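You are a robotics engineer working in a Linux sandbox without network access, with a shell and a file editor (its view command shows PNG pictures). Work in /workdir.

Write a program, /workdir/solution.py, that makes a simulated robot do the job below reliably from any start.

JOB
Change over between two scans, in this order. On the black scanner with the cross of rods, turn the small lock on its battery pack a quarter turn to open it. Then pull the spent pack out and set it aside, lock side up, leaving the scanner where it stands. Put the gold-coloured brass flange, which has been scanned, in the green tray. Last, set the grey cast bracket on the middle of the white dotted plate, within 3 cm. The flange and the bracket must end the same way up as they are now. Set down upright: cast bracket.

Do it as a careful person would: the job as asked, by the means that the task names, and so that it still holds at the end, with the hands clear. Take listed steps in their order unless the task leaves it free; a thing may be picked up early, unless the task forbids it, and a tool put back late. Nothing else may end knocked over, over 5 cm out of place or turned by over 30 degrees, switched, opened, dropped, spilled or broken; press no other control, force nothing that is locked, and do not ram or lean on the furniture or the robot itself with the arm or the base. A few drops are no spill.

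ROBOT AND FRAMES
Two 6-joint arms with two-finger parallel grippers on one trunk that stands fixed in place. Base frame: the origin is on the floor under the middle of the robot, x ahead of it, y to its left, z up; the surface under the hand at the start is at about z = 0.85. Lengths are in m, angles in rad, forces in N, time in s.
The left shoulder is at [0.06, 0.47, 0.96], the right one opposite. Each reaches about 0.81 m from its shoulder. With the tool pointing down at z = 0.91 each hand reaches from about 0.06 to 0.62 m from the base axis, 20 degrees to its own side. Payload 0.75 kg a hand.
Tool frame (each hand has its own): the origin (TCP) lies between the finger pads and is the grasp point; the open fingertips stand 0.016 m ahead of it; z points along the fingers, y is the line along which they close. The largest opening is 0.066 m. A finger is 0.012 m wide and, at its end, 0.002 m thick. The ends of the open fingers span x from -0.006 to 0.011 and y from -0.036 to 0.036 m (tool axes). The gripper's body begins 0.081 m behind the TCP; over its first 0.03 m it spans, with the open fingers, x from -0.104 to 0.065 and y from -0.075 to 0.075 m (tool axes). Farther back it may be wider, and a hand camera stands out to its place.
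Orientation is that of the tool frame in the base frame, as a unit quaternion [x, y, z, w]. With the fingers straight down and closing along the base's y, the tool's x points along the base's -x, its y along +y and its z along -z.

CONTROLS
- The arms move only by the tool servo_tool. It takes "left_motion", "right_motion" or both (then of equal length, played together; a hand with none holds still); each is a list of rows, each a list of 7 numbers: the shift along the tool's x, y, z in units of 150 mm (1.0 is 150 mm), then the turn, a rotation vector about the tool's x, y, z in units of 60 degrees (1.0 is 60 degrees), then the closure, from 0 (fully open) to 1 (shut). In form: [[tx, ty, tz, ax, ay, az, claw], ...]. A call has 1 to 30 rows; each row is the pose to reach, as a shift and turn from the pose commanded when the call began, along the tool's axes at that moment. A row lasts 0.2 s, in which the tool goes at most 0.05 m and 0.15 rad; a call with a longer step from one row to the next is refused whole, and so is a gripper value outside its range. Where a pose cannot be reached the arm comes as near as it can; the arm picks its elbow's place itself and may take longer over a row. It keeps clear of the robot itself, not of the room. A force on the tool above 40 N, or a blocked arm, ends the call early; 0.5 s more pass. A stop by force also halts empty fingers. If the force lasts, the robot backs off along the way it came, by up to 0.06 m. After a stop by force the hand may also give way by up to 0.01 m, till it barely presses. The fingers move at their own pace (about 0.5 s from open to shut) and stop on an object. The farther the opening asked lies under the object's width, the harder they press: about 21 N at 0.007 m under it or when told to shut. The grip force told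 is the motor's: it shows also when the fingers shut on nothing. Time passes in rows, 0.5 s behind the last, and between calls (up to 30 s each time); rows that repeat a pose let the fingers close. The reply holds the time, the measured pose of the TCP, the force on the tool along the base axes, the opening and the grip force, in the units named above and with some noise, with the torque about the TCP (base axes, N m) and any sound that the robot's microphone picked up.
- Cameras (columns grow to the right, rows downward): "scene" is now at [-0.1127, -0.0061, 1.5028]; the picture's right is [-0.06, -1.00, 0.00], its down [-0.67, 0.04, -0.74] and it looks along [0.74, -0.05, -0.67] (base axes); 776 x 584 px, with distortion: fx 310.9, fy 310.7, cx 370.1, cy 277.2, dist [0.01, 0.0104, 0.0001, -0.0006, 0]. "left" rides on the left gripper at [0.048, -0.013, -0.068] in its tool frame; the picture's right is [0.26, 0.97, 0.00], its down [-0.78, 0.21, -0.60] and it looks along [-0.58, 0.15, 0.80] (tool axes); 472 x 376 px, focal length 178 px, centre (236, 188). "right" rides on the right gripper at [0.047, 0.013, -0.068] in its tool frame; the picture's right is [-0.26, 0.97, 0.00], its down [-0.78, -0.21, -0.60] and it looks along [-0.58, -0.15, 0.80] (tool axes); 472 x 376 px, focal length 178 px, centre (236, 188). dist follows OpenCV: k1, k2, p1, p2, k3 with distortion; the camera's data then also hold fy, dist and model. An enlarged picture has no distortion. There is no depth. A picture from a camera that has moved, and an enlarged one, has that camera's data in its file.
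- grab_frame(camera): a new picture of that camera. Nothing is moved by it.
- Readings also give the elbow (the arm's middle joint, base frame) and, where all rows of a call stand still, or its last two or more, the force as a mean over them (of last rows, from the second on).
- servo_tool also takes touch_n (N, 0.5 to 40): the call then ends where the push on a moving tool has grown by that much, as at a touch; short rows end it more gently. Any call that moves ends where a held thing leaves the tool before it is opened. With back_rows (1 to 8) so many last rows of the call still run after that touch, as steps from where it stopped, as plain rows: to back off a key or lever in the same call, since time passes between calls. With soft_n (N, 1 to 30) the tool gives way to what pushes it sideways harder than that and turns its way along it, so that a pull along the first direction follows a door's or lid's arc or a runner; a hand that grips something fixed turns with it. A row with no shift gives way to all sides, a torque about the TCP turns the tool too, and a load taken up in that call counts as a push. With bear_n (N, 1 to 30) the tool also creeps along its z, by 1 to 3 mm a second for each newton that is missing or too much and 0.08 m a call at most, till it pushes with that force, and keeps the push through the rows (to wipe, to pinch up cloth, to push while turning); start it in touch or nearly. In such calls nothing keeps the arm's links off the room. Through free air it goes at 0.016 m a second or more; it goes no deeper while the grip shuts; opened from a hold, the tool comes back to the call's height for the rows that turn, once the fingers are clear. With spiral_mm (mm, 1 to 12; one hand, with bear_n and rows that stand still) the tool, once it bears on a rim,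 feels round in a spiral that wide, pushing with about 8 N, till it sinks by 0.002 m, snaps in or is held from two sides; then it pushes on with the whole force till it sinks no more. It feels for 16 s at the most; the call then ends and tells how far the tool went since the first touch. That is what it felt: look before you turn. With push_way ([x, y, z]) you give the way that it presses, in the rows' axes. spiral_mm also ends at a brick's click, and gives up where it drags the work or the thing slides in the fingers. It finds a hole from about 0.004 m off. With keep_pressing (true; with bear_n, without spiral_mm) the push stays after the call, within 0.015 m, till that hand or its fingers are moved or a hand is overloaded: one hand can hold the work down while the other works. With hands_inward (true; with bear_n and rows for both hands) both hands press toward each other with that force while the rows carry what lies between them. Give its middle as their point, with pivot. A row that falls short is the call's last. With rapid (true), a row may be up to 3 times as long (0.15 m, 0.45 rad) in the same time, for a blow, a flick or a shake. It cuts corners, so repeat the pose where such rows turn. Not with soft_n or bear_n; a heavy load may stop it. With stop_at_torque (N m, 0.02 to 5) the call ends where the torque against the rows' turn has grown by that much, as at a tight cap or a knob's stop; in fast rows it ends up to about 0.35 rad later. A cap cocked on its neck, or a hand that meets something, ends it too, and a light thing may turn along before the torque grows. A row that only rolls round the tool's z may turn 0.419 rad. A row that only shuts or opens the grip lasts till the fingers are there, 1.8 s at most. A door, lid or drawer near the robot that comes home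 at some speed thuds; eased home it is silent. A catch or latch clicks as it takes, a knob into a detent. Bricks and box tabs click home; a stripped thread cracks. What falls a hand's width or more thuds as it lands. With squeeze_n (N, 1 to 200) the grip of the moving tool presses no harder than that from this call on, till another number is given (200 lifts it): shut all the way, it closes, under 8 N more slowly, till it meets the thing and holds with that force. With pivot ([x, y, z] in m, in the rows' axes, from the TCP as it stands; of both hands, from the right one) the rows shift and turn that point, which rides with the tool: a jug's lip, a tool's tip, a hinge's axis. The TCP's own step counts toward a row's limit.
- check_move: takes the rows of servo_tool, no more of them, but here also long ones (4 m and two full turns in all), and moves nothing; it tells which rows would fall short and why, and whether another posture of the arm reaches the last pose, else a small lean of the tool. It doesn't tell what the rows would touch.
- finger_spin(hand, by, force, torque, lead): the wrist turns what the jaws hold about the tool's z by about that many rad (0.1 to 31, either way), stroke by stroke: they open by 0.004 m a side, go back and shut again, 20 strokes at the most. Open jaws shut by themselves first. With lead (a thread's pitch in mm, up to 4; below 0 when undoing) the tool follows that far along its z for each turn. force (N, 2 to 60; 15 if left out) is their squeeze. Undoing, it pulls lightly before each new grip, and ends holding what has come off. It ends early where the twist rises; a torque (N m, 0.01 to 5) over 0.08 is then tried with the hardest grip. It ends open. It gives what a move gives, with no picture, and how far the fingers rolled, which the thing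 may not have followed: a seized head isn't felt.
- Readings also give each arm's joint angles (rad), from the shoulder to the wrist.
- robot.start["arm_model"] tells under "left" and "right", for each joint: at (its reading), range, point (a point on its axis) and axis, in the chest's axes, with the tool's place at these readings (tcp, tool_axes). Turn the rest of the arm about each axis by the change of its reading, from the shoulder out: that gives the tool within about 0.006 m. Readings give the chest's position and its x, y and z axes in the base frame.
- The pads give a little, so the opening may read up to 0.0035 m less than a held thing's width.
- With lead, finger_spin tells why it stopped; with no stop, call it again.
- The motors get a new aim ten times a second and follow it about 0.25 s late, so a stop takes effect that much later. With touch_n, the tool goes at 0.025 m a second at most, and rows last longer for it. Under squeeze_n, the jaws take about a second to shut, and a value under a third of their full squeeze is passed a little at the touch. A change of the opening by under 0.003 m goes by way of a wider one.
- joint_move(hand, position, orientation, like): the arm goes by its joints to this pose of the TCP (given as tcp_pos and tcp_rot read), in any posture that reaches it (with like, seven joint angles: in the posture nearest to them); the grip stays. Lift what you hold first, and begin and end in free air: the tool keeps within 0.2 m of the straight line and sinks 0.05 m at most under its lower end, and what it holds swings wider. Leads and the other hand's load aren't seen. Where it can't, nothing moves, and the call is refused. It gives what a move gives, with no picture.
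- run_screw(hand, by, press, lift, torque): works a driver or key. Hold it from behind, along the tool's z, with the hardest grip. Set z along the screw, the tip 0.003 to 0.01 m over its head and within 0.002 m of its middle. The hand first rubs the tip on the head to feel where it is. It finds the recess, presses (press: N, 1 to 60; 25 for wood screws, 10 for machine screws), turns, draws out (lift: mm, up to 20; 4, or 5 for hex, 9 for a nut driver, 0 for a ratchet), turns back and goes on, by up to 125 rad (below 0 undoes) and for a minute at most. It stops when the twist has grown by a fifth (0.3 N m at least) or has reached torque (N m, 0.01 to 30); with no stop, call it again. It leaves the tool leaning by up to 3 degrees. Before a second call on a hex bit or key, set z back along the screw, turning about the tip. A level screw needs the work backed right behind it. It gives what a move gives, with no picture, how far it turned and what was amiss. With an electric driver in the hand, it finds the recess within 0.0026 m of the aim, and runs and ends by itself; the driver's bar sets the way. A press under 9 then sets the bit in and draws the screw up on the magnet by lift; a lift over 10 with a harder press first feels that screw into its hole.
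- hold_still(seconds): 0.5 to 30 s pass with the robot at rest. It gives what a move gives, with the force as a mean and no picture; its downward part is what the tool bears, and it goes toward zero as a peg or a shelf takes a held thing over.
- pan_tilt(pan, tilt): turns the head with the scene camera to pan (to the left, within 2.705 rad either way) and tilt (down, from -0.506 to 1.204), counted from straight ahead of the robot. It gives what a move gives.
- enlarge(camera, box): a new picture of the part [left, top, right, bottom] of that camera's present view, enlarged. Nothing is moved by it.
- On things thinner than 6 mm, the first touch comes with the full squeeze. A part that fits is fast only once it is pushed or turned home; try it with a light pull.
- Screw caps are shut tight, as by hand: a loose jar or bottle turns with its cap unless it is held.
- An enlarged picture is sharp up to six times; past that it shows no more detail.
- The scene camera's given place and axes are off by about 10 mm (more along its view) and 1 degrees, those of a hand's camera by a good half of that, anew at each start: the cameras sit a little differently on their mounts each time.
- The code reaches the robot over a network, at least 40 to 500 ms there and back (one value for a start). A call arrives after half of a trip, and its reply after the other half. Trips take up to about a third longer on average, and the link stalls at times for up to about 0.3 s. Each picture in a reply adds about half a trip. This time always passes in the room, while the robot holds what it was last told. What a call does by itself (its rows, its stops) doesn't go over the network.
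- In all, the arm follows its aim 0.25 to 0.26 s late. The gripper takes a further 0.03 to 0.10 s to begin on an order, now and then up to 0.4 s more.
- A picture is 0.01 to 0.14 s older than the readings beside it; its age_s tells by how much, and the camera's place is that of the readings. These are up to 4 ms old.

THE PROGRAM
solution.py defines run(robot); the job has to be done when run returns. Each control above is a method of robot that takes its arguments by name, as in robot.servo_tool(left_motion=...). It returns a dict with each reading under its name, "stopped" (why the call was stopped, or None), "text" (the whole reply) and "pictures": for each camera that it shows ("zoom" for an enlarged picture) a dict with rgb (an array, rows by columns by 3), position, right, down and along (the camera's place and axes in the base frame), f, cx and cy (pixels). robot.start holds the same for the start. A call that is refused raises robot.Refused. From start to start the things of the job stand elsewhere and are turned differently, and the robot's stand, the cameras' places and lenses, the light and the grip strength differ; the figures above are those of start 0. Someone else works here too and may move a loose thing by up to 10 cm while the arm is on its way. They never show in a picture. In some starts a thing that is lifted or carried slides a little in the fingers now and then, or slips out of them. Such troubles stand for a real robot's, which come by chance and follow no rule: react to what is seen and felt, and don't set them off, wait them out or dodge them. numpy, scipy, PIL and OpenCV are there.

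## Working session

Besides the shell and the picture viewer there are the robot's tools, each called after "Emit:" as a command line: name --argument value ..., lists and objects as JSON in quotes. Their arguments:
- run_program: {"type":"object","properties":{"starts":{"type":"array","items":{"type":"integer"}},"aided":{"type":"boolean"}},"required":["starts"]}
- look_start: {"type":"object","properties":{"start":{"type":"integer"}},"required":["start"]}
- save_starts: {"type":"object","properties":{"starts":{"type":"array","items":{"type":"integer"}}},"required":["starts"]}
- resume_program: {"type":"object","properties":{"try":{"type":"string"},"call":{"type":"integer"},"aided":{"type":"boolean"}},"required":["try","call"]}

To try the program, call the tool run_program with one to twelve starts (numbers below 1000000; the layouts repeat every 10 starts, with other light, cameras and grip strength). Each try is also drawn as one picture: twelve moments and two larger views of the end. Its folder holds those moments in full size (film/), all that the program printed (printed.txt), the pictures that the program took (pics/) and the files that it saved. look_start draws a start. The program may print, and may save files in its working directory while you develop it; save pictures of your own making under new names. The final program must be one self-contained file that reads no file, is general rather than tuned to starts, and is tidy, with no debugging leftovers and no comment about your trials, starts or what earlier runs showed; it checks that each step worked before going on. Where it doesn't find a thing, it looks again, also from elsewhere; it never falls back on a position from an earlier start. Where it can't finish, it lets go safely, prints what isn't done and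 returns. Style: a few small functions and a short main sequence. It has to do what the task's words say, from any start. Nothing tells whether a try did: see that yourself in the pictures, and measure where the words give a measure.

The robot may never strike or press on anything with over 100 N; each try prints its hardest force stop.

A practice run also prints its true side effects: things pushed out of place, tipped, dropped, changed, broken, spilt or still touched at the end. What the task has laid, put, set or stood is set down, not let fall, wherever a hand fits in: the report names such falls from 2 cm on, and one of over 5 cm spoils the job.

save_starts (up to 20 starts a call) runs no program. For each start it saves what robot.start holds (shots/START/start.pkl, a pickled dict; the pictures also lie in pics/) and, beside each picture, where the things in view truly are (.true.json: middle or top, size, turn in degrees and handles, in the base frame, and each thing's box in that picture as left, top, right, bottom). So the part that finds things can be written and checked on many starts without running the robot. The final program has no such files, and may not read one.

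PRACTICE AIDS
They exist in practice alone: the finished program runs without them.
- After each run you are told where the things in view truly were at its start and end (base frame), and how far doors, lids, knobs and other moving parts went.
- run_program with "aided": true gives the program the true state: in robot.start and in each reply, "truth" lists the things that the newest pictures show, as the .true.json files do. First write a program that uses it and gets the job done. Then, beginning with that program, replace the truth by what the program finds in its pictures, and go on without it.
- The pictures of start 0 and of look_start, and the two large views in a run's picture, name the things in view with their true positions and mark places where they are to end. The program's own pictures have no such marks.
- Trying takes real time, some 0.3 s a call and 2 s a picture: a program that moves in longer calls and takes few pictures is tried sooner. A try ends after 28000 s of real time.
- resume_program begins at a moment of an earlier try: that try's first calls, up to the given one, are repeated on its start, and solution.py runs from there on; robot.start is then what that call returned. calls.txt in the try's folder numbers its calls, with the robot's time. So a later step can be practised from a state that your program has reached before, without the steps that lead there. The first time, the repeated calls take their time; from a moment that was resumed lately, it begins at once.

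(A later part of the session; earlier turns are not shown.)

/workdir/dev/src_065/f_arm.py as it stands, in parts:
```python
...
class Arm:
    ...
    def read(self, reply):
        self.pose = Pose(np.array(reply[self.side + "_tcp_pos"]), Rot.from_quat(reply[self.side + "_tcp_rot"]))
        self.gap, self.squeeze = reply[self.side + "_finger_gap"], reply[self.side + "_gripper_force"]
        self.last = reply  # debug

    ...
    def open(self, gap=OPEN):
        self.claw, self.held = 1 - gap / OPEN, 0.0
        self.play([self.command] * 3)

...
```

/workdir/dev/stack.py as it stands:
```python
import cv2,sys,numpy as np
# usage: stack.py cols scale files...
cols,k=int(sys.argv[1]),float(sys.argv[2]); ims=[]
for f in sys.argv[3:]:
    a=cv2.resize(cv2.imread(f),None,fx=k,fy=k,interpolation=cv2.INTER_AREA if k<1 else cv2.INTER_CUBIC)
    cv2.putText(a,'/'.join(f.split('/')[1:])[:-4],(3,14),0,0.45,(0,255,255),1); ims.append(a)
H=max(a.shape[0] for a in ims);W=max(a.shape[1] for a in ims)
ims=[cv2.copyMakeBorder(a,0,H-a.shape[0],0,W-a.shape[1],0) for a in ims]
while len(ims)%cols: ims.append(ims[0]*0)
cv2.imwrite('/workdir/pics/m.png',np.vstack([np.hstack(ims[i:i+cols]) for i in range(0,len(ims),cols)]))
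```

```bash
cd /workdir && sed -n 500,1134p solution.py
```

```text
        hand = Rot.from_euler("ZY", [bearing(wrist), dip + bend]).inv() * pose.rot * QUARTER.inv()
        return np.r_[bearing(wrist), dip, bend, hand.as_euler("XYX")]

    def tool(self, q):
        upper, fore = Rot.from_euler("ZY", q[:2]), Rot.from_euler("ZY", [q[0], q[1] + q[2]])
        rot = fore * Rot.from_euler("XYX", q[3:]) * QUARTER
        wrist = self.shoulder + upper.apply([UPPER, 0, 0]) + fore.apply([FORE, 0, 0])
        return Pose(wrist + rot.apply([0, 0, HAND]), rot)

    def within_reach(self, pose):
        """The pose, drawn back toward the shoulder if it is too far."""
        wrist = self.wrist(pose)
        return pose.shifted(wrist * [1, 1, 0] * min(0, np.sqrt(REACH ** 2 - wrist[2] ** 2) / length(wrist[:2]) - 1))

    def servo(self, poses):
        """Commands the poses in one call. Tells whether it ended early."""
        shifts = [self.command.inverse().times(pose) for pose in poses]
        rows = [[*(shift.pos / 0.15), *(shift.rot.as_rotvec() / (60 * DEG)), self.claw] for shift in shifts]
        reply = self.robot.servo_tool(**{self.side + "_motion": np.array(rows).tolist()})
        self.read(reply)
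        stop = reply["stopped"] or "out of reach" in reply["text"] or length(poses[-1].pos - self.pose.pos) > 0.07
        self.command = self.pose if stop else poses[-1]
        return stop

    def play(self, poses):
        """Commands any number of poses, minding the load: fingers that go slack get time to close on what is left."""
        for first in range(0, len(poses), 30):
            stop = self.servo(poses[first:first + 30])
            if self.held and self.squeeze < 8:
                stop = self.servo([self.command] * 5) or stop
            if self.gap < 0.7 * self.held:
                self.held = 0.0
                raise Hitch(f"the {self.side} hand has lost its hold")
            if stop:
                return stop

    def drive(self, changes, pace):
        """Turns the joints by one change after the other; a pace of 1 is about 0.2 m/s."""
        aim, heading, poses = self.joints(self.command), self.heading, []
        steps = [(self.joints(self.pose) + self.lead - aim, 1.0)]
        for change in changes:
            moving, before = abs(change) > 0.002, heading
            heading = np.where(moving, np.sign(change), heading * (change != 0))
            if aim[2] + sum(step[2] for step, _ in steps) < STRETCHED + 0.1 and moving[1] != moving[2]:
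                heading[1:3] = np.where(moving[1:3], 1, 0.4) * heading[1:3][moving[1:3]]
            steps += [((heading - before) * FRICTION, 1.0), (change, pace)]
        for step, speed in steps:
            probe = [self.tool(aim + step * k / 4) for k in range(5)]
            size = max(max(length(a.pos - b.pos) / 0.04, a.angle_to(b) / 0.13) for a, b in zip(probe, probe[1:]))
            count = int(np.ceil(4 * size / speed - 0.01))
            poses += [self.tool(aim + step * (k + 1) / count) for k in range(count)]
            aim = aim + step
        stop = self.play(poses + [self.tool(aim)])
        if not stop:
            self.lead, self.heading = wrap(aim - self.joints(self.pose)), heading
        return stop

    def stairs(self, start, end):
        """Joint angles on the way to the end. Near full stretch the shoulder and the elbow take turns where they
        turn against each other, the one that lifts first: together their friction would pass for a push."""
        way, points = [], np.linspace(start, end, 2 + int(abs(end - start)[1] / 0.035))
        if np.prod((end - start)[1:3]) < 0 and abs(end - start)[1:3].min() > 0.002:
                if min(a[2], b[2]) < STRETCHED:
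                    corner, rot = self.tool(np.r_[(a[0] + b[0]) / 2, np.minimum(a, b)[1:]]), self.tool((a + b) / 2).rot
                    way += [a, self.joints(Pose(corner.at(-HAND * UP) + rot.apply(HAND * UP), rot)), b]
        return [q for q, before in zip(way + [end], [start] + way) if (q != before).any()]

    def move(self, *targets, pace=1.0):
        """Goes through the targets. Friction can pass for a push, so a stop isn't the end while the hand gets on."""
        path = np.array([self.joints(target) for target in targets]).clip(-LIMITS, LIMITS)
        for stops in range(12):
            start, way = self.pose, [self.joints(self.pose)]
            for end in path:
                way += self.stairs(way[-1], end)
            if not self.drive(np.diff(way, axis=0), pace / 2 if stops else pace):
                return
            if stops > 1 and length(self.pose.pos - start.pos) < 3 * MM:
                break
            path = path[length(path - self.joints(self.pose)).argmin():]
        raise Hitch(f"the {self.side} arm is held up")

    def settle(self, target, within=2 * MM, pace=0.5, tries=5):
        """Goes to the target; what is left is made up without the shoulder, which sticks the most."""
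        self.move(target, pace=pace)
        free = np.eye(6)[[0, 2, 4]]
        for _ in range(tries):
            q, miss = self.joints(self.pose), target.pos - self.pose.pos
            if length(miss) < within:
                break
            rates = np.column_stack([(self.tool(q + 1e-3 * joint).pos - self.tool(q).pos) / 1e-3 for joint in free])
            change = np.linalg.solve(rates, miss) @ free if length(miss) < 8 * MM else self.joints(target) - q
            self.drive([change], pace)

    def travel(self, target):
        """Goes up, across and down to the target, unless that is close by."""
        close = length(target.pos - self.pose.pos) < 0.06 and target.angle_to(self.pose) < 20 * DEG
        over = [self.within_reach(pose.shifted(UP * max(0, HIGH - pose.pos[2]))) for pose in (self.pose, target)]
        self.move(*([] if close else over), target)

    def backed(self, pose, by):
        """A pose this much higher on the fingers' way in, which ends steeply."""
        return self.within_reach(pose.shifted(by * UP - by ** 2 / 0.08 * pose.axis * [1, 1, 0]))

    def stand(self, heading, out, tilt=0.0):
        return Pose(self.shoulder + turn(heading).apply([out, 0, 0.17]), pointing(heading, tilt))

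    def park(self):
        home = self.stand(-55 * DEG if self.side == "left" else 0.0, 0.15)
        if length(home.pos - self.pose.pos) > 0.03:
            self.travel(home)

    def open(self, gap=OPEN):
        self.claw, self.held = 1 - gap / OPEN, 0.0
        self.play([self.command] * 3)

    def shut(self):
        self.claw = 1.0
        for _ in range(2):
            if not self.play([self.command] * 3):
                break
        return self.gap

    def picture(self):
        return View(self.robot.grab_frame(camera=self.side)["pictures"][self.side], self.mount)

    def closer(self, whole, point, focal):
        return enlarged(self.robot, self.side, whole, point, focal, self.mount)

    def calibrate(self):
        """Finds how the hand camera sits on its mount, from where it shows the fingers."""
        shape, heading = fingers(self.gap), self.joints(self.pose)[0]
        for tilt in (60, 20, 85):
            self.move(self.stand(heading, 0.3, tilt * DEG))
            whole = self.picture()
            guesses = search(shape, whole, lattice(self.pose.pos, [0.015] * 3, 1.5 * MM), [self.pose.rot], 3)
            views = [whole, self.closer(whole, self.pose.pos, 320)]
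            match, seen = best_fit(shape, views, guesses, [6 * MM] * 3 + [0.6 * DEG] * 3)
            if match > 0.42:
                self.mount = whole.camera.inverse().times(self.pose).times(seen.inverse()).times(whole.camera)
                return
        raise Failed(f"the {self.side} hand camera doesn't show the fingers")

    def as_seen(self, pose):
        """A pose as the hand camera shows it: the hand leans a little from how it is read."""
        return pose.swung(self.lean.inv(), self.pose.pos)

    def locate(self, thing, guess, half):
        """The thing's exact pose as this hand sees it within half of the guess, or None.
        A slight lean is the hand's own; a greater one is the thing's."""
        whole, guess, small = self.picture(), self.as_seen(guess), thing in (SCANNER, PACK)
        close = self.closer(whole, guess.at(thing.anchor), (420 if small else 260) if half < 0.03 else 300)
        spots = lattice(guess.at(thing.anchor), (half, half, min(half, 0.02)), 2.5 * MM)
        ends = (0, np.pi) if thing is PACK and half > 0.03 else (0,)  # from afar, the pack's ends look alike
        rots = [turn(k * 4 * DEG) * guess.rot * turn(end) for k in range(-2, 3) for end in ends]
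        guesses = search(thing.detail, whole, spots[close.inside(close.project(spots))], rots, 2, thing.anchor, keep=6)
        match, pose = best_fit(thing.detail, [whole, close], guesses, [8 * MM] * 3 + [3 * DEG] * 3)
        if match < (0.5 if thing is BRACKET else 0.39):  # the wing may hide the letter, the tray's wall the flange
            return None
        if length(np.cross(self.lean.apply(pose.axis), UP)) < 8 * DEG:
            self.lean = Rot.from_rotvec(np.cross(pose.axis, UP))
        return pose.swung(self.lean, self.pose.pos)


# ---------------------------------------------------------------- planning

PAD = np.array([2, 0, 9]) * MM  # the part of the fingers that grips
HAND_POINTS = MM * np.vstack([lattice(centre, half, 14) for centre, half in (
    ((-1, 0, -22), (14, 45, 6)), ((-2, 0, -55), (22, 60, 14)), ((1, 0, -92), (32, 75, 16)),  # fingers and their rail
    ((53, 0, -77), (8, 22, 8)), ((-83, 0, -108), (24, 22, 20)),                              # cameras
    ((0, 0, -200), (25, 25, 7)))])                                                           # wrist


def clearance(points, room):
    """How near the points come to the room's boxes; below zero inside one."""
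    least = np.inf
    for pose, boxes in room:
        local = pose.local(points)[:, None]
        outside = np.maximum(boxes[..., 0] - local, local - boxes[..., 1])
        least = min(least, (length(outside.clip(0)) + outside.max(-1).clip(max=0)).min())
    return least


def strain(arm, pose, thing):
    """Grows as the arm nears its limits. It stays well bent under the heavy flange, or friction passes for a push."""
    spare = (0.545 if thing is FLANGE else REACH) - length(arm.wrist(pose))
    if spare < 0:
        return np.inf
    q = arm.joints(pose)
    if q[4] < ALIGNED or (abs(q) > LIMITS - 0.1).any():
        return np.inf
    return (max(0, 0.05 - spare) / 0.025) ** 2 + (max(0, 0.48 - q[4]) / 0.1) ** 2 + 0.5 * q[3] ** 2 + 0.05 * q[5] ** 2


def crowding(arm, pose, room):
    """Grows as the hand nears anything at this pose or just before it."""
    gap = clearance(np.vstack([arm.backed(pose, by).at(HAND_POINTS) for by in (0, 0.03)]), room)
    return (max(0, 0.025 - gap) / 0.008) ** 2 if gap > -0.012 else np.inf


def cheapest(options, *extras):
    """Of (cost, option) pairs, the one that is cheapest with its extra costs, which are slow to work out."""
    best = np.inf, None
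    for cost, option in sorted(options, key=lambda pair: pair[0]):
        for extra in extras:
            cost += extra(option) if cost < best[0] else 0
        best = (cost, option) if cost < best[0] else best
    return best


def pinch(scanner, axis, side, angle):
    """The hand along the axis with its fingertips on the lock's wing, which stands at this angle."""
    across = side * np.cross(axis, turn(scanner.yaw + angle).apply([1, 0, 0]))
    across /= length(across)
    rot = Rot.from_matrix(np.column_stack([np.cross(across, axis), across, axis]))
    height = 3 * MM + abs(rot.apply(np.diag([4, 3, 0]) * MM)[:2, 2]).sum()
    return Pose(scanner.pos + UP * height + axis * [2 * MM, 2 * MM, 0] - rot.apply([2.5 * MM, 0, 16 * MM]), rot)


def plan_pinch(arm, scanner, room):
    """The (axis, side) for turning the lock by a roll of the hand; the wrist rather keeps away from the monitor."""
    def poses(option):
        return [pinch(scanner, *option, angle * DEG) for angle in (0, 45, 95)]

    options = []
    for aside, tilt, side in itertools.product(range(-20, 40, 10), range(0, 54, 2), (1, -1)):
        option = pointing(bearing(scanner.pos - arm.shoulder) + aside * DEG, tilt * DEG).apply(UP), side
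        if np.ptp([arm.joints(pose)[5] for pose in poses(option)]) < np.pi:
            worst = max(strain(arm, pose, SCANNER) for pose in poses(option))
            options.append(((tilt / 20) ** 2 + max(0, 1 - aside / 10) + worst, option))
    _, option = cheapest(options, lambda option: max(crowding(arm, pose, room) for pose in poses(option)))
    if option is None:
        raise Failed("the lock is out of reach")
    return option


def grips(thing, pose):
    """(cost, hand in the thing's frame, width) for all ways to grip it.
    The bracket is gripped clear of its wall, a leaning flange also from the side, a fallen one by its rim."""
    flattest = 84 if thing is FLANGE and pose.axis[2] < 0.95 else 60
    tilts = range(30, 115, 6) if pose.fallen else range(18 if thing is BRACKET else 0, flattest + 1, 3)
    holds, rolls = thing.holds, (0, np.pi) if pose.fallen or thing is BRACKET else (0,)
    if pose.fallen and thing is FLANGE:
        holds = [(0, turn(heading).apply([-0.031, 0, 0.005]), heading, 0.0095) for _, _, heading, _ in holds]
        tilts, rolls = (90,), (np.pi / 2, -np.pi / 2)
    for (cost, point, heading, width), tilt, roll in itertools.product(holds, tilts, rolls):
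        rot = pointing(heading, tilt * DEG) * turn(roll)
        cost += (min(tilt, 60) / 25) ** 2 + abs(roll) / 4 + 20 * (60 < tilt and not pose.fallen)
        yield cost, Pose(point - rot.apply(PAD), rot), width


def stances(arm, thing, grip, goal):
    """The thing's poses at a goal: that is a pose itself, or else a point to stand on, turned as suits the arm.
    A flange that is held from the side is set on its edge, from where it rocks upright."""
    if isinstance(goal, Pose):
        return [goal]
    if length(goal - arm.shoulder) > REACH + 0.8 * HAND:
        return []
    heading, tilt = bearing(grip.rot.apply([-0.01, 0, 1])), np.arccos(np.clip(-grip.axis[2], -1, 1))
    lean = tilt - 42 * DEG if thing is FLANGE and tilt > 62 * DEG else 0.0
    rot = Rot.from_euler("ZYZ", [bearing(goal - arm.shoulder), lean, -heading])
    return [Pose(goal + 0.04 * np.sin(lean) * UP, turn(aside * DEG) * rot) for aside in (-40, -20, 0, 20, 40)]


def plan_put(arm, thing, grip, goals, room, *extras):
    """(cost, hand) for setting a thing, gripped like this, down at the best of the (cost, goal, headroom) given."""
    puts = [(cost, pose.times(grip), headroom)
            for cost, goal, headroom in goals for pose in stances(arm, thing, grip, goal)]
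    options = [(cost + max(strain(arm, put, thing), strain(arm, put.shifted(UP * headroom), thing)), put)
               for cost, put, headroom in puts]
    return cheapest(options, lambda put: crowding(arm, put, room), *extras)


def plan_grip(arms, thing, pose, goals, room):
    """The (arm, hand in the thing's frame, width) that suits both taking the thing and setting it down.
< truncated lines 276-309 >
... 0.01):
        way = [arm.within_reach(pose.shifted(UP * (top - pose.pos[2]))) for pose in line]
        if all(clearance(pose.at(load), room) >= margin and clearance(pose.at(HAND_POINTS), room) > 0.003
               for pose, margin in zip(way, margins)):
            joints = np.array([arm.joints(pose) for pose in way])
            smooth = abs(np.diff(joints, axis=0)).max() < 1 and joints[:, 4].min() > 0.8 * ALIGNED
            return way if smooth and apart(way[-1].pos, put.pos) < 0.008 else None
    return None


def plan_carry(arm, thing, grip, goals, room):
    """Where the hand is to set down the thing that it holds, and its way there: the lower, the better."""
    def climb(put):
        way = route(arm, put, load, room)
        return 30 * (way[0].pos[2] - arm.pose.pos[2]) if way else np.inf

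    load = grip.local(thing.edges.points[::2])
    _, put = plan_put(arm, thing, grip, goals, room, climb)
    if put is None:
        raise Hitch(f"there is no clear way for the {thing.name}")
    return put, route(arm, put, load, room)


# ---------------------------------------------------------------- the job

class Cell:
    """The robot, and where it last saw each thing."""

    def __init__(self, robot):
        self.robot, self.left, self.right = robot, Arm(robot, "left"), Arm(robot, "right")
        self.head, self.places = Lookout(robot, "scene", 1.0), {}

    def glance(self, thing):
        """Looks round the thing's last place and on the bench under it; gives None if it doesn't show there."""
        last, level = self.places.get(thing), BENCH + thing.level + 5 * MM
        centres = last and [np.r_[last.pos[:2], level]] + ([last.pos] if last.pos[2] > level + 0.04 else [])
        pose = last and self.head.find(thing, centres, 0.14, thing.upright, last)
        if pose:
            self.places[thing] = pose
        return pose

    def lookouts(self):
        """Sets up one view of the bench after the other, and gives its lookout and the points to look round:
        the head with the arms out of its way, then each hand from above."""
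        for pan in (0.1, -0.15):
            self.left.park()
            self.right.park()
            self.robot.pan_tilt(pan=pan, tilt=0.7)
            yield self.head.refresh(), [(0.52, 0.25), (0.5, -0.22)]
        for arm, heading in ((self.left, -35 * DEG), (self.right, 35 * DEG)):
            for out in (0.3, 0.44):
                arm.travel(arm.stand(heading, out))
                yield Lookout(self.robot, arm.side, 0.37, arm.mount).refresh(), [arm.stand(heading, out + 0.08).pos[:2]]
            arm.park()

    def find(self, thing):
        """Where the thing is now: near its last place, or else anywhere on the bench."""
        rots, level = thing.upright + thing.fallen * (thing in self.places), BENCH + thing.level + 5 * MM
        sightings = (lookout.find(thing, [np.r_[point, level] for point in points], 0.27, rots)
                     for lookout, points in self.lookouts())
        pose = self.glance(thing) or next(filter(None, sightings), None)
        if not pose:
            raise Failed(f"the {thing.name} is not to be seen on the bench")
        self.places[thing] = pose
        return pose

    def room(self, without=None):
        """What a hand must keep clear of: the things, the bench, the monitor to the left of all of them,
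        and the rail along the bench's front, which ends to the left of whatever lies that far forward."""
        scanner_y, spots = self.places[SCANNER].pos[1], [pose.pos for pose in self.places.values()]
        left = max([scanner_y + 0.14] + [y + 0.09 for _, y, _ in spots])
        rail = max([scanner_y - 0.18] + [y + 0.045 for x, y, _ in spots if x < 0.39])
        fixed = np.array([[(0.2, 1), (-1, 1), (0, BENCH)], [(0.3, 1), (left, 1), (0, 2)],
                          [(0.2, 0.38), (rail, 1), (0, BENCH + 0.05)]])
        return [(pose, thing.boxes) for thing, pose in self.places.items() if thing is not without] + [(ORIGIN, fixed)]

    def free_spots(self, thing, near):
        """Goals on the bare bench, the cheaper the nearer to this point."""
        room, radius = self.room(thing), 0.015 + abs(thing.boxes[0, :2]).max()
        body = lattice(UP * 0.013, (radius, radius, 0.011), 0.011)
        body = body[length(body[:, :2]) < radius + 0.003]
        return [(20 * apart(spot, near), spot + UP * thing.level, 0.02)
                for spot in lattice([0.52, 0.05, BENCH], (0.12, 0.4, 0), 0.02) if clearance(spot + body, room) > 0.001]


def approach(cell, thing, plan):
    """Brings a hand close over the thing, following it if it is moved. plan(pose) gives the arm and its pose on the
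    thing (in the thing's frame) and may give more. Gives the thing's exact pose and that plan."""
    pose = cell.find(thing)
    for _ in range(5):
        arm, grip, *_ = plan(pose)
        (cell.left if arm is cell.right else cell.right).park()
        arm.travel(arm.backed(pose.times(grip), 0.075))
        seen = cell.glance(thing)
        if seen and length(seen.pos - pose.pos) > 0.025:
            pose = seen
            continue
        pose = arm.locate(thing, seen or pose, 0.055)
        if pose:
            if seen and thing is not PACK:
                cell.head.agree(seen.at(thing.anchor), pose.at(thing.anchor))
            cell.places[thing] = pose
            chosen = plan(pose)
            if chosen[0] is not arm:
                continue
            arm.travel(arm.backed(pose.times(chosen[1]), 0.065))
            arm.settle(arm.backed(pose.times(chosen[1]), 0.032), within=4 * MM)
            pose = arm.locate(thing, pose, 0.008)
        if pose:
            cell.places[thing] = pose
            return pose, chosen
        arm.park()
        pose = cell.find(thing)
    raise Failed(f"the hand camera doesn't find the {thing.name}")


def lock_angle(arm, thing, pose):
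    """How far the lock's wing is turned from shut."""
    whole = arm.picture()
    close = arm.closer(whole, pose.pos, 560)
    _, pack = refine(thing.detail, [whole, close], arm.as_seen(pose), [4 * MM] * 3 + [3 * DEG] * 3)
    rots = [pack.rot * turn(angle * DEG) for angle in range(-6, 100, 3)]
    guesses = search(WING_EDGES, close, pack.pos[None], rots, 2)
    _, wing = best_fit(WING_EDGES, [close], guesses, [0.6 * MM] * 3 + [DEG, DEG, 5 * DEG])
    return wrap(wing.yaw - pack.yaw)


def turn_wing(arm, poses):
    """Pinches the wing at the first pose, turns it through the others and draws back. Slanted fingers get deep
    enough only once they are nearly shut. A light push keeps the scanner from turning along."""
    slant = abs(poses[0].rot.apply([0, 1, 0])[2])
    arm.move(arm.backed(poses[0], 0.028))
    arm.open(0.014 + 0.007 * slant)
    arm.settle(poses[0].shifted(-0.013 * poses[0].axis), within=1.5 * MM)
    arm.settle(poses[0], within=3 * MM, pace=0.2, tries=1)
    if slant > 0.4:
        arm.open(0.01)
        arm.settle(poses[0], pace=0.2, tries=0)
    if 0.001 < arm.shut() < 0.011:
        arm.move(*(pose.shifted(-0.005 * UP) for pose in poses[1:]), pace=0.5)
    arm.open(0.016)
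    arm.move(arm.backed(arm.pose, 0.04), pace=0.5)
    arm.open()


def open_lock(cell, thing=SCANNER, aims=(87, 87, 84, 80, 80)):
    """Turns the lock, on the scanner or on the loose pack, till it is seen past the aim (degrees) of that attempt."""
    def plan(pose):
        option = plan_pinch(arm, pose, cell.room())
        return arm, pose.inverse().times(pinch(pose, *option, 0)), option

    arm = cell.left
    for aim in aims:
        pose, (_, _, option) = approach(cell, thing, plan)
        angle = lock_angle(arm, thing, pose)
        if angle > aim * DEG:
            return
        turn_wing(arm, [pinch(pose, *option, a) for a in np.linspace(angle, 94 * DEG, 7)])
        pose = arm.locate(thing, pose, 0.012)
        if pose and lock_angle(arm, thing, pose) > aim * DEG:
            cell.places[thing] = pose
            return
    raise Failed("the lock doesn't open")


def take(cell, thing, arms, goals):
    """Grips the thing and lifts it a little. Gives the arm, and its pose in the thing's frame."""
    def plan(pose):
        return plan_grip(arms, thing, pose, goals(), cell.room(thing))

    seen_as = thing if thing in cell.places else SCANNER  # the pack, while it is still in the scanner
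    pose, (arm, grip, width) = approach(cell, seen_as, plan)
    cell.places[thing], target = pose, pose.times(grip)
    arm.settle(arm.backed(target, 0.016), within=3 * MM)
    for higher in (0, 0.004, 0.008):
        arm.settle(target.shifted(UP * higher), within=3 * MM, pace=0.25, tries=2)
        arm.held, before = width, arm.pose
        if arm.shut() < width + 0.003:
            break
        arm.open()
    else:
        raise Hitch(f"the fingers don't get round the {thing.name}")
    gripped = arm.pose
    arm.move(*(arm.within_reach(gripped.shifted(UP * lift)) for lift in (0.01, 0.022)), pace=0.25)
    return arm, pose.inverse().times(Pose(before.pos, gripped.rot))


def carry(cell, arm, thing, grip, goals, onto):
    """Carries the held thing low to just over its goal, following that if it is moved. Gives where it is to stand."""
    for _ in range(3):
        put, way = plan_carry(arm, thing, grip, goals(), cell.room(thing))
        arm.settle(way[0], within=6 * MM, tries=1)
        arm.move(*way[1:], pace=0.6)
        known = cell.places.get(onto)
        if not onto or not cell.glance(onto) or apart(cell.places[onto].pos, known.pos) < 0.012:
            break
    arm.settle(put.shifted(UP * 0.012), within=4 * MM, pace=0.3, tries=2)
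    return put.times(grip.inverse())


def set_down(arm):
    """Lowers the load till it goes no deeper, eases off, lets go and draws back."""
    start, lead = arm.pose, arm.lead
    for count, step in enumerate([0.02] + [0.011] * 16):
        height = arm.pose.pos[2]
        arm.move(start.shifted(UP * (height - step - start.pos[2])), pace=0.12)
        if count and arm.pose.pos[2] > height - 0.003:  # the first step may only take up the joints' play
            break
    arm.lead = lead
    arm.move(arm.pose.shifted(-0.004 * UP))
    arm.open()
    arm.move(arm.backed(arm.pose, 0.03), arm.backed(arm.pose, 0.06), pace=0.5)


def bring(cell, thing, arms, goals, is_there, onto=None):
    """Takes the thing to one of its goals, again and again till it is seen to stand there."""
    for _ in range(5):
        arm, grip = take(cell, thing, arms, goals)
        cell.places[thing] = carry(cell, arm, thing, grip, goals, onto)
        set_down(arm)
        pose = arm.locate(thing, cell.places[thing], 0.02)
        arm.park()
        pose = cell.places[thing] = pose or cell.find(thing)
        if onto:
            cell.find(onto)
        if pose.axis[2] > np.cos(5 * DEG) and is_there(pose):
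            return
    raise Failed(f"the {thing.name} doesn't stay where it belongs")


def lying_spots(cell, spots):
    """Goals from which a fallen pack is easy to stand up: its lock to one side, with room for the hand there."""
    arm, pack, room = cell.left, cell.places[PACK], cell.room(PACK)
    for (_, spot, headroom), side in itertools.product(spots, (105, -105)):
        heading = bearing(spot - arm.shoulder) + side * DEG
        hand = Pose(np.r_[spot[:2], pack.at(PACK.anchor)[2]], pointing(heading + np.pi, 56 * DEG))
        rot = turn(heading - bearing(pack.axis)) * pack.rot
        goal = Pose(hand.pos - rot.apply(PACK.anchor), rot)
        if apart(goal.pos, pack.pos) > 0.06 or goal.angle_to(pack) > 30 * DEG:
            yield 6 + strain(arm, hand, PACK) + crowding(arm, hand, room), goal, headroom


def remove_pack(cell):
    def goals():
        spots = [goal for goal in cell.free_spots(PACK, seat) if apart(goal[1], seat) > 0.12]
        return spots + (list(lying_spots(cell, spots)) if PACK in cell.places and cell.places[PACK].fallen else [])

    slipped = PACK in cell.places and cell.find(PACK)
    if slipped and slipped.axis[2] > 0.99 and slipped.pos[2] > BENCH + 0.1:  # back into the scanner
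        cell.places[SCANNER] = cell.places.pop(PACK)
        open_lock(cell)
    for thing in (TRAY, PLATE, FLANGE, BRACKET):
        cell.find(thing)
    seat = cell.places[SCANNER].pos
    bring(cell, PACK, [cell.left], goals, lambda pose: abs(pose.pos[2] - BENCH - PACK.level) < 0.015)
    if slipped:  # a fall can turn the lock back
        open_lock(cell, PACK, (83, 83, 80, 75))
        cell.left.park()


def stopovers(cell, thing):
    """Goals within reach of both hands, for when the true goal is too far for the one that holds the thing."""
    return [(cost + 12, *rest) for cost, *rest in cell.free_spots(thing, [0.45, 0, BENCH]) if cost < 3]


def move_flange(cell):
    def goals():
        return [(20 * abs(x) + 60 * abs(y), cell.places[TRAY].at([x, y, z]), 0.055)
                for x, y, z in lattice(UP * 0.004, (0.045, 0.016, 0), 0.016)] + stopovers(cell, FLANGE)

    def in_tray(pose):
        return (abs(cell.places[TRAY].local(pose.pos)) < (0.08, 0.05, 0.025)).all()

    cell.find(TRAY)
    bring(cell, FLANGE, [cell.right, cell.left], goals, in_tray, TRAY)


def move_bracket(cell):
    def goals():
        return [(0, cell.places[PLATE].at(PLATE.anchor), 0.025)] + stopovers(cell, BRACKET)

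    cell.find(PLATE)
    bring(cell, BRACKET, [cell.right], goals, lambda pose: apart(pose.pos, cell.places[PLATE].pos) < 0.018, PLATE)


def get_ready(cell):
    """The left hand may be beside the monitor or the cell's post, so it goes straight back and in before it swings."""
    back = cell.left.pose.shifted([min(0, 0.16 - cell.left.pose.pos[0]), 0, 0])
    cell.left.move(back, cell.left.stand(cell.left.joints(back)[0], 0.15), pace=0.7)
    for arm in (cell.left, cell.right):
        arm.park()
        arm.calibrate()


def clear_hands(cell):
    """Sets down what a hand still holds, and draws both hands back."""
    for arm in (cell.left, cell.right):
            if arm.held:
                set_down(arm)
            arm.open()
            arm.park()


def see_through(cell, step):
    """Does a step; after a hitch the hands are cleared and it is begun again."""
    for _ in range(4):
        try:
            return step(cell)
        except Hitch:
            clear_hands(cell)
    return step(cell)


def run(robot):
    cell = Cell(robot)
    steps = [(get_ready, "getting ready"), (open_lock, "opening the lock"), (remove_pack, "setting the pack aside"),
             (move_flange, "putting the flange in the tray"), (move_bracket, "setting the bracket on the plate")]
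    for done, (step, _) in enumerate(steps):
        try:
            see_through(cell, step)
        except Exception as trouble:
            clear_hands(cell)
            print(f"Stopped: {trouble}. Not done: {', '.join(name for _, name in steps[done:])}.")
            return
    print("The change-over is done.")
```

View /workdir/runs/065_start445/film.png

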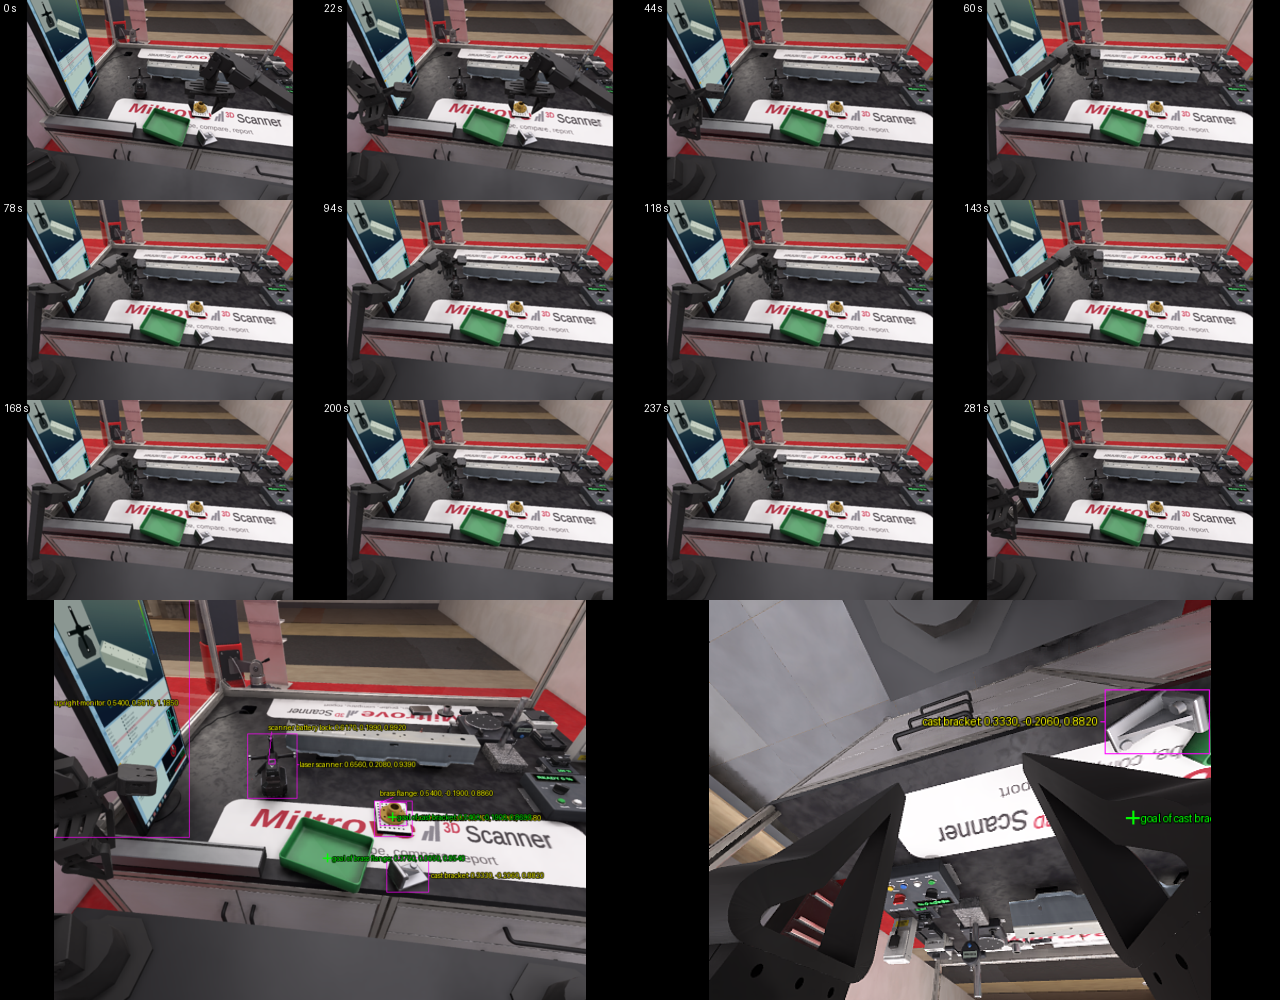

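```bash
cd /workdir && ls runs/065_start445/ runs/065_start445/pics | head -80; P=runs/065_start445/pics; python3 dev/stack.py 4 0.6 $P/010_zoom.png $P/032_zoom.png $P/037_zoom.png $P/039_zoom.png $P/062_zoom.png $P/064_zoom.png $P/075_zoom.png $P/077_zoom.png $P/096_zoom.png $P/098_zoom.png $P/130_zoom.png $P/196_zoom.png
```

```text
runs/065_start445/:
calls.txt
film
film.png
pics
printed.txt
solution.py

runs/065_start445/pics:
000_left.json
000_left.png
000_right.json
000_right.png
000_scene.json
000_scene.png
009_left.json
009_left.png
010_zoom.json
010_zoom.png
014_right.json
014_right.png
015_zoom.json
015_zoom.png
022_scene.json
022_scene.png
023_zoom.json
023_zoom.png
024_zoom.json
024_zoom.png
025_zoom.json
025_zoom.png
029_zoom.json
029_zoom.png
030_left.json
030_left.png
032_zoom.json
032_zoom.png
036_left.json
036_left.png
037_zoom.json
037_zoom.png
038_left.json
038_left.png
039_zoom.json
039_zoom.png
061_left.json
061_left.png
062_zoom.json
062_zoom.png
063_left.json
063_left.png
064_zoom.json
064_zoom.png
065_zoom.json
065_zoom.png
068_zoom.json
068_zoom.png
069_left.json
069_left.png
070_zoom.json
070_zoom.png
074_left.json
074_left.png
075_zoom.json
075_zoom.png
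076_left.json
076_left.png
077_zoom.json
077_zoom.png
095_left.json
095_left.png
096_zoom.json
096_zoom.png
097_left.json
097_left.png
098_zoom.json
098_zoom.png
099_zoom.json
099_zoom.png
102_zoom.json
```

```bash
cd /workdir && ls src dev; cat dev/mk.sh; grep -n "log(" src/*.py | head -60
```

```text
dev:
ba1.pkl
ba1.py
ba2.py
brk.py
calib.py
dbg.py
ed.py
f1.py
f2.py
fallen.py
false.py
final.py
final_048.py
final_055.py
final_059.py
final_065.py
fing.py
fing2.py
fing3.py
flg.py
fr.py
fr2.py
geo.py
grid.py
gripfit.py
l.sh
lib0.py
mc.py
mc2.py
mf.py
mk.sh
ml.py
mock.py
mont.py
off.py
packeval.py
packfit.py
packhead.py
packposes.pkl
packposes2.pkl
packviews.py
peek.py
rough.py
s.py
sb.py
scale.py
scn.py
seq.py
src_016
src_032
src_034
src_036
src_046
src_048
src_054
src_055
src_059
src_065
stack.py
t1.py
t2.py
t3.py
t4.py
t5.py
t6.py
t7.py
t8.py
test_drop.py
test_f.py
test_fl.py
test_fl2.py
test_g.py
test_hid.py
test_lift.py
test_lock.py
test_look.py
test_move.py
test_rec.py
test_seat.py
tray.py
v1.py
v2.py
v3.py
v4.py
v5.py
v6.py

src:
a_head.py
b_shape.py
c_models.py
d_vision.py
e_things.py
f_arm.py
g_plan.py
h_steps.py
#!/bin/bash
# usage: mk.sh test.py  -> solution.py from src + debug + test
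cd /workdir; cat src/a_head.py dev/dbg.py src/[b-y]_*.py "$@" > solution.py; python3 -m py_compile solution.py && rm -rf __pycache__
src/e_things.py:88:        log("  head", thing.name, match, pose.pos / MM, pose.yaw / DEG, "tilt", np.arccos(pose.axis[2]) / DEG)
src/e_things.py:124:        log("  head mount", self.mount.rot.as_rotvec() / DEG)
src/f_arm.py:65:        if stop: log("STOP", str(stop)[:90] if reply["stopped"] else [l[:200] for l in reply["text"].split("\n") if "reach" in l], reply[self.side + "_wrist_force"], self.gap / MM, self.pose.pos / MM, self.joints(self.pose)[2])
src/f_arm.py:73:                log("SLIP slack", self.gap / MM, self.squeeze)
src/f_arm.py:138:        log("  settle", (self.pose.pos - target.pos) / MM, (self.pose.rot * target.rot.inv()).as_rotvec() / DEG)
src/f_arm.py:184:            log("fingers", self.side, match)
src/f_arm.py:187:                log("mount", self.side, self.mount.pos / MM, self.mount.rot.as_rotvec() / DEG)
src/f_arm.py:205:        if pose: log("  hand", thing.name, match, pose.pos / MM, pose.yaw / DEG, "lean", np.cross(pose.axis, UP) / DEG, "off", (pose.pos - guess.pos) / MM)
src/g_plan.py:70:    log("plan pinch", _, option and (np.arccos(-option[0][2]) / DEG, bearing(option[0]) / DEG, option[1]), option and [clearance(p.at(HAND_POINTS), room) / MM for p in poses(option)])
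src/g_plan.py:132:    log("plan grip", thing.name, _, option and (option[0].side, np.arccos(-pose.times(option[1]).axis[2].clip(-1, 1)) / DEG, bearing(pose.times(option[1]).axis) / DEG, option[2] / MM, clearance(pose.times(option[1]).at(HAND_POINTS), room) / MM, length(option[0].wrist(pose.times(option[1]))) / MM))
src/g_plan.py:169:    log("carry", thing.name, _, put.times(grip.inverse()).pos / MM, "rise", (route(arm, put, load, room)[0].pos[2] - put.pos[2]) / MM, "clear", clearance(put.at(HAND_POINTS), room) / MM)
src/h_steps.py:104:    log("  wing", _, wrap(wing.yaw - pack.yaw) / DEG)
src/h_steps.py:165:        log("  too wide", arm.gap / MM)
src/h_steps.py:182:        log("  carried", (arm.pose.pos - way[-1].pos) / MM)
src/h_steps.py:196:        log("  lowered", (arm.pose.pos - start.pos) / MM, arm.last[arm.side + "_wrist_force"])
src/h_steps.py:303:            log("SLIPPED or held up", __import__("sys").exc_info()[1])
src/h_steps.py:314:            log("=====", _, cell.left.last["t"], cell.right.last["t"])
src/h_steps.py:317:            log(__import__("traceback").format_exc())
```

View /workdir/pics/m.png

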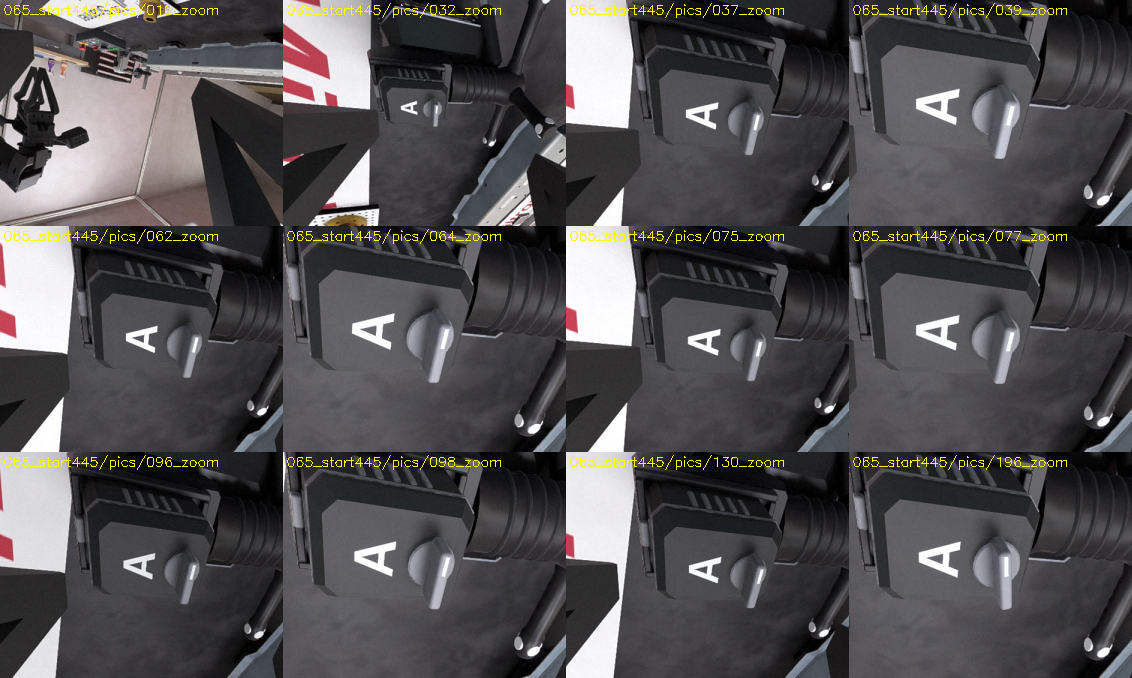

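```bash
cd /workdir && cat dev/dbg.py; sed -n 90,150p src/h_steps.py; cat dev/test_lock.py; cat dev/final.py
```

```text
import pickle, builtins
np.set_printoptions(precision=1, suppress=True, linewidth=200)
_log=[]
def _r(x):
    if isinstance(x,(float,np.floating)): return round(float(x),2)
    if isinstance(x,(list,tuple)): return [_r(y) for y in x]
    return x
def log(*a):
    with open('log.txt','a') as f: builtins.print(*[_r(x) for x in a],file=f)
def finish(): pass
def state(a, tag=''):
    L=a.last; s=a.side
    log('  ',tag,'t',L['t'],'pos',a.pose.pos/MM,'F',L[s+'_wrist_force'],'gap',a.gap*1000,L[s+'_gripper_force'])
_n=[0]
def dump(tag, views, items, k=1.0):
    ims=[]
    for view in views:
        a=(255*(view.rgb[:,:,::-1]/255.)**0.7).astype(np.uint8).copy()
        for (sh,pose),col in zip(items,itertools.cycle([(0,0,255),(0,255,0),(255,0,255),(255,255,0),(0,255,255)])):
            if pose is None: continue
            for u in view.outline(sh,pose)[1]:
                if abs(u).max()<1e4: cv2.circle(a,(int(u[0]*16),int(u[1]*16)),10,col,-1,cv2.LINE_AA,4)
        ims.append(a)
    H=max(a.shape[0] for a in ims)
    _n[0]+=1; log('    -> d%02d'%_n[0])
    cv2.imwrite('d%02d_%s.jpg'%(_n[0],tag.replace(' ','_')), np.hstack([cv2.copyMakeBorder(a,0,H-a.shape[0],0,0,0) for a in ims]))
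            return pose, chosen
        arm.park()
        pose = cell.find(thing)
    raise Failed(f"the hand camera doesn't find the {thing.name}")


def lock_angle(arm, thing, pose):
    """How far the lock's wing is turned from shut."""
    whole = arm.picture()
    close = arm.closer(whole, pose.pos, 560)
    _, pack = refine(thing.detail, [whole, close], arm.as_seen(pose), [4 * MM] * 3 + [3 * DEG] * 3)
    rots = [pack.rot * turn(angle * DEG) for angle in range(-6, 100, 3)]
    guesses = search(WING_EDGES, close, pack.pos[None], rots, 2)
    _, wing = best_fit(WING_EDGES, [close], guesses, [0.6 * MM] * 3 + [DEG, DEG, 5 * DEG])
    log("  wing", _, wrap(wing.yaw - pack.yaw) / DEG)
    dump("wing", [close], [(WING_EDGES, wing), (thing.detail, pack)])
    return wrap(wing.yaw - pack.yaw)


def turn_wing(arm, poses):
    """Pinches the wing at the first pose, turns it through the others and draws back. Slanted fingers get deep
    enough only once they are nearly shut. A light push keeps the scanner from turning along."""
    slant = abs(poses[0].rot.apply([0, 1, 0])[2])
    arm.move(arm.backed(poses[0], 0.028))
    arm.open(0.014 + 0.007 * slant)
    arm.settle(poses[0].shifted(-0.013 * poses[0].axis), within=1.5 * MM)
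    arm.settle(poses[0], within=3 * MM, pace=0.2, tries=1)
    state(arm, "down")
    if slant > 0.4:
        arm.open(0.01)
        arm.settle(poses[0], pace=0.2, tries=0)
        state(arm, "deeper")
    if 0.001 < arm.shut() < 0.011:
        state(arm, "shut")
        arm.move(*(pose.shifted(-0.005 * UP) for pose in poses[1:]), pace=0.5)
    state(arm, "turned")
    arm.open(0.016)
    arm.move(arm.backed(arm.pose, 0.04), pace=0.5)
    arm.open()


def open_lock(cell, thing=SCANNER, aims=(87, 87, 84, 80, 80)):
    """Turns the lock, on the scanner or on the loose pack, till it is seen past the aim (degrees) of that attempt."""
    def plan(pose):
        option = plan_pinch(arm, pose, cell.room())
        return arm, pose.inverse().times(pinch(pose, *option, 0)), option

    arm = cell.left
    for aim in aims:
        pose, (_, _, option) = approach(cell, thing, plan)
        angle = lock_angle(arm, thing, pose)
        if angle > aim * DEG:
            return
        turn_wing(arm, [pinch(pose, *option, a) for a in np.linspace(angle, 94 * DEG, 7)])
        pose = arm.locate(thing, pose, 0.012)
        if pose and lock_angle(arm, thing, pose) > aim * DEG:
            cell.places[thing] = pose
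            return
    raise Failed("the lock doesn't open")



def run(robot):
    cell = Cell(robot); cell.head.face(0.1)
    for arm in (cell.left, cell.right): arm.park()
    cell.left.calibrate(); cell.left.park()
    for thing in (TRAY, PLATE, FLANGE, BRACKET, PACK): cell.find(thing)
    cell.places[SCANNER] = Pose(np.array([.613, .343, .987]), turn(81 * DEG))
    try:
        open_lock(cell, PACK, (83, 83, 80, 75)); cell.left.park(); print('ok')
    except Failed as e: print(e)
# builds the clean solution.py from src (without the logging lines)
import glob, re, py_compile, shutil
text = ''.join(open(f).read() for f in sorted(glob.glob('/workdir/src/[a-y]_*.py')))
lines = [l for l in text.split('\n') if not re.match(r'\s*(if \w+: )?(log|dump|state)\(', l) and '# debug' not in l]
out = re.sub(r'\n+(?=# -----)', '\n\n\n', re.sub(r'\n{4,}', '\n\n\n', '\n'.join(lines)))
open('/workdir/solution.py', 'w').write(out.rstrip() + '\n')
py_compile.compile('/workdir/solution.py', doraise=True); shutil.rmtree('/workdir/__pycache__', ignore_errors=True)
print(len(lines), 'lines; longest', max(map(len, lines)), '; over 120:', sum(len(l) > 120 for l in lines))
```

```bash
cd /workdir && dev/mk.sh && python3 - <<'E'
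import re
print(open('/workdir/dev/l.sh').read())
E
```

```text
#!/bin/bash
# short log of a run
grep -v -- '    ->' /workdir/runs/$1*/log.txt | grep -v '^  settle' | cut -c1-170; cat /workdir/runs/$1*/printed.txt
```

Emit:
run_program --starts '[445]'

```text
start 445: the program ran to its end; ended at 290 s after 174 calls; force stops 0; side effects: none; picture: runs/066_start445/film.png
truly, at the start (base frame, m): scanner battery lock middle [0.617, 0.201, 0.992], turned to 0.0 degrees (shut 0.0, open 90.0); laser scanner middle [0.656, 0.209, 0.939], turned 102.0 degrees; brass flange middle [0.54, -0.19, 0.886], turned 0.0 degrees; pass tray top [0.375, 0.005, 0.854], turned -107.0 degrees; cast bracket middle [0.333, -0.206, 0.882], turned 116.0 degrees; calibration plate middle [0.54, -0.19, 0.858], turned 0.0 degrees; upright monitor middle [0.54, 0.561, 1.185], turned 0.0 degrees; parts tray middle [0.375, 0.005, 0.872], turned -107.0 degrees
truly, at the end (base frame, m): scanner battery lock middle [0.617, 0.2, 0.992], turned to -0.0 degrees (shut 0.0, open 90.0); laser scanner middle [0.656, 0.208, 0.939], turned 102.0 degrees; brass flange middle [0.54, -0.19, 0.886], turned 0.0 degrees; pass tray top [0.375, 0.005, 0.854], turned -107.0 degrees; cast bracket middle [0.333, -0.206, 0.882], turned 116.0 degrees; calibration plate middle [0.54, -0.19, 0.858], turned 0.0 degrees
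truly, parts that move: scanner battery lock turns from 0 (shut) to 90 (open) degrees: 0 at the start, 0 to 10.5 on the way, -0 at the end; mode dial turns from -55 (shut) to 55 (open) degrees: -55 at the start, -55 to -55 on the way, -55 at the end; scan button slides from 0 (shut) to 3 (open) mm: -0 at the start, -0 to -0 on the way, -0 at the end; clear button slides from 0 (shut) to 3 (open) mm: -0 at the start, -0 to -0 on the way, -0 at the end
Stopped: the lock doesn't open. Not done: opening the lock, setting the pack aside, putting the flange in the tray, setting the bracket on the plate.
```

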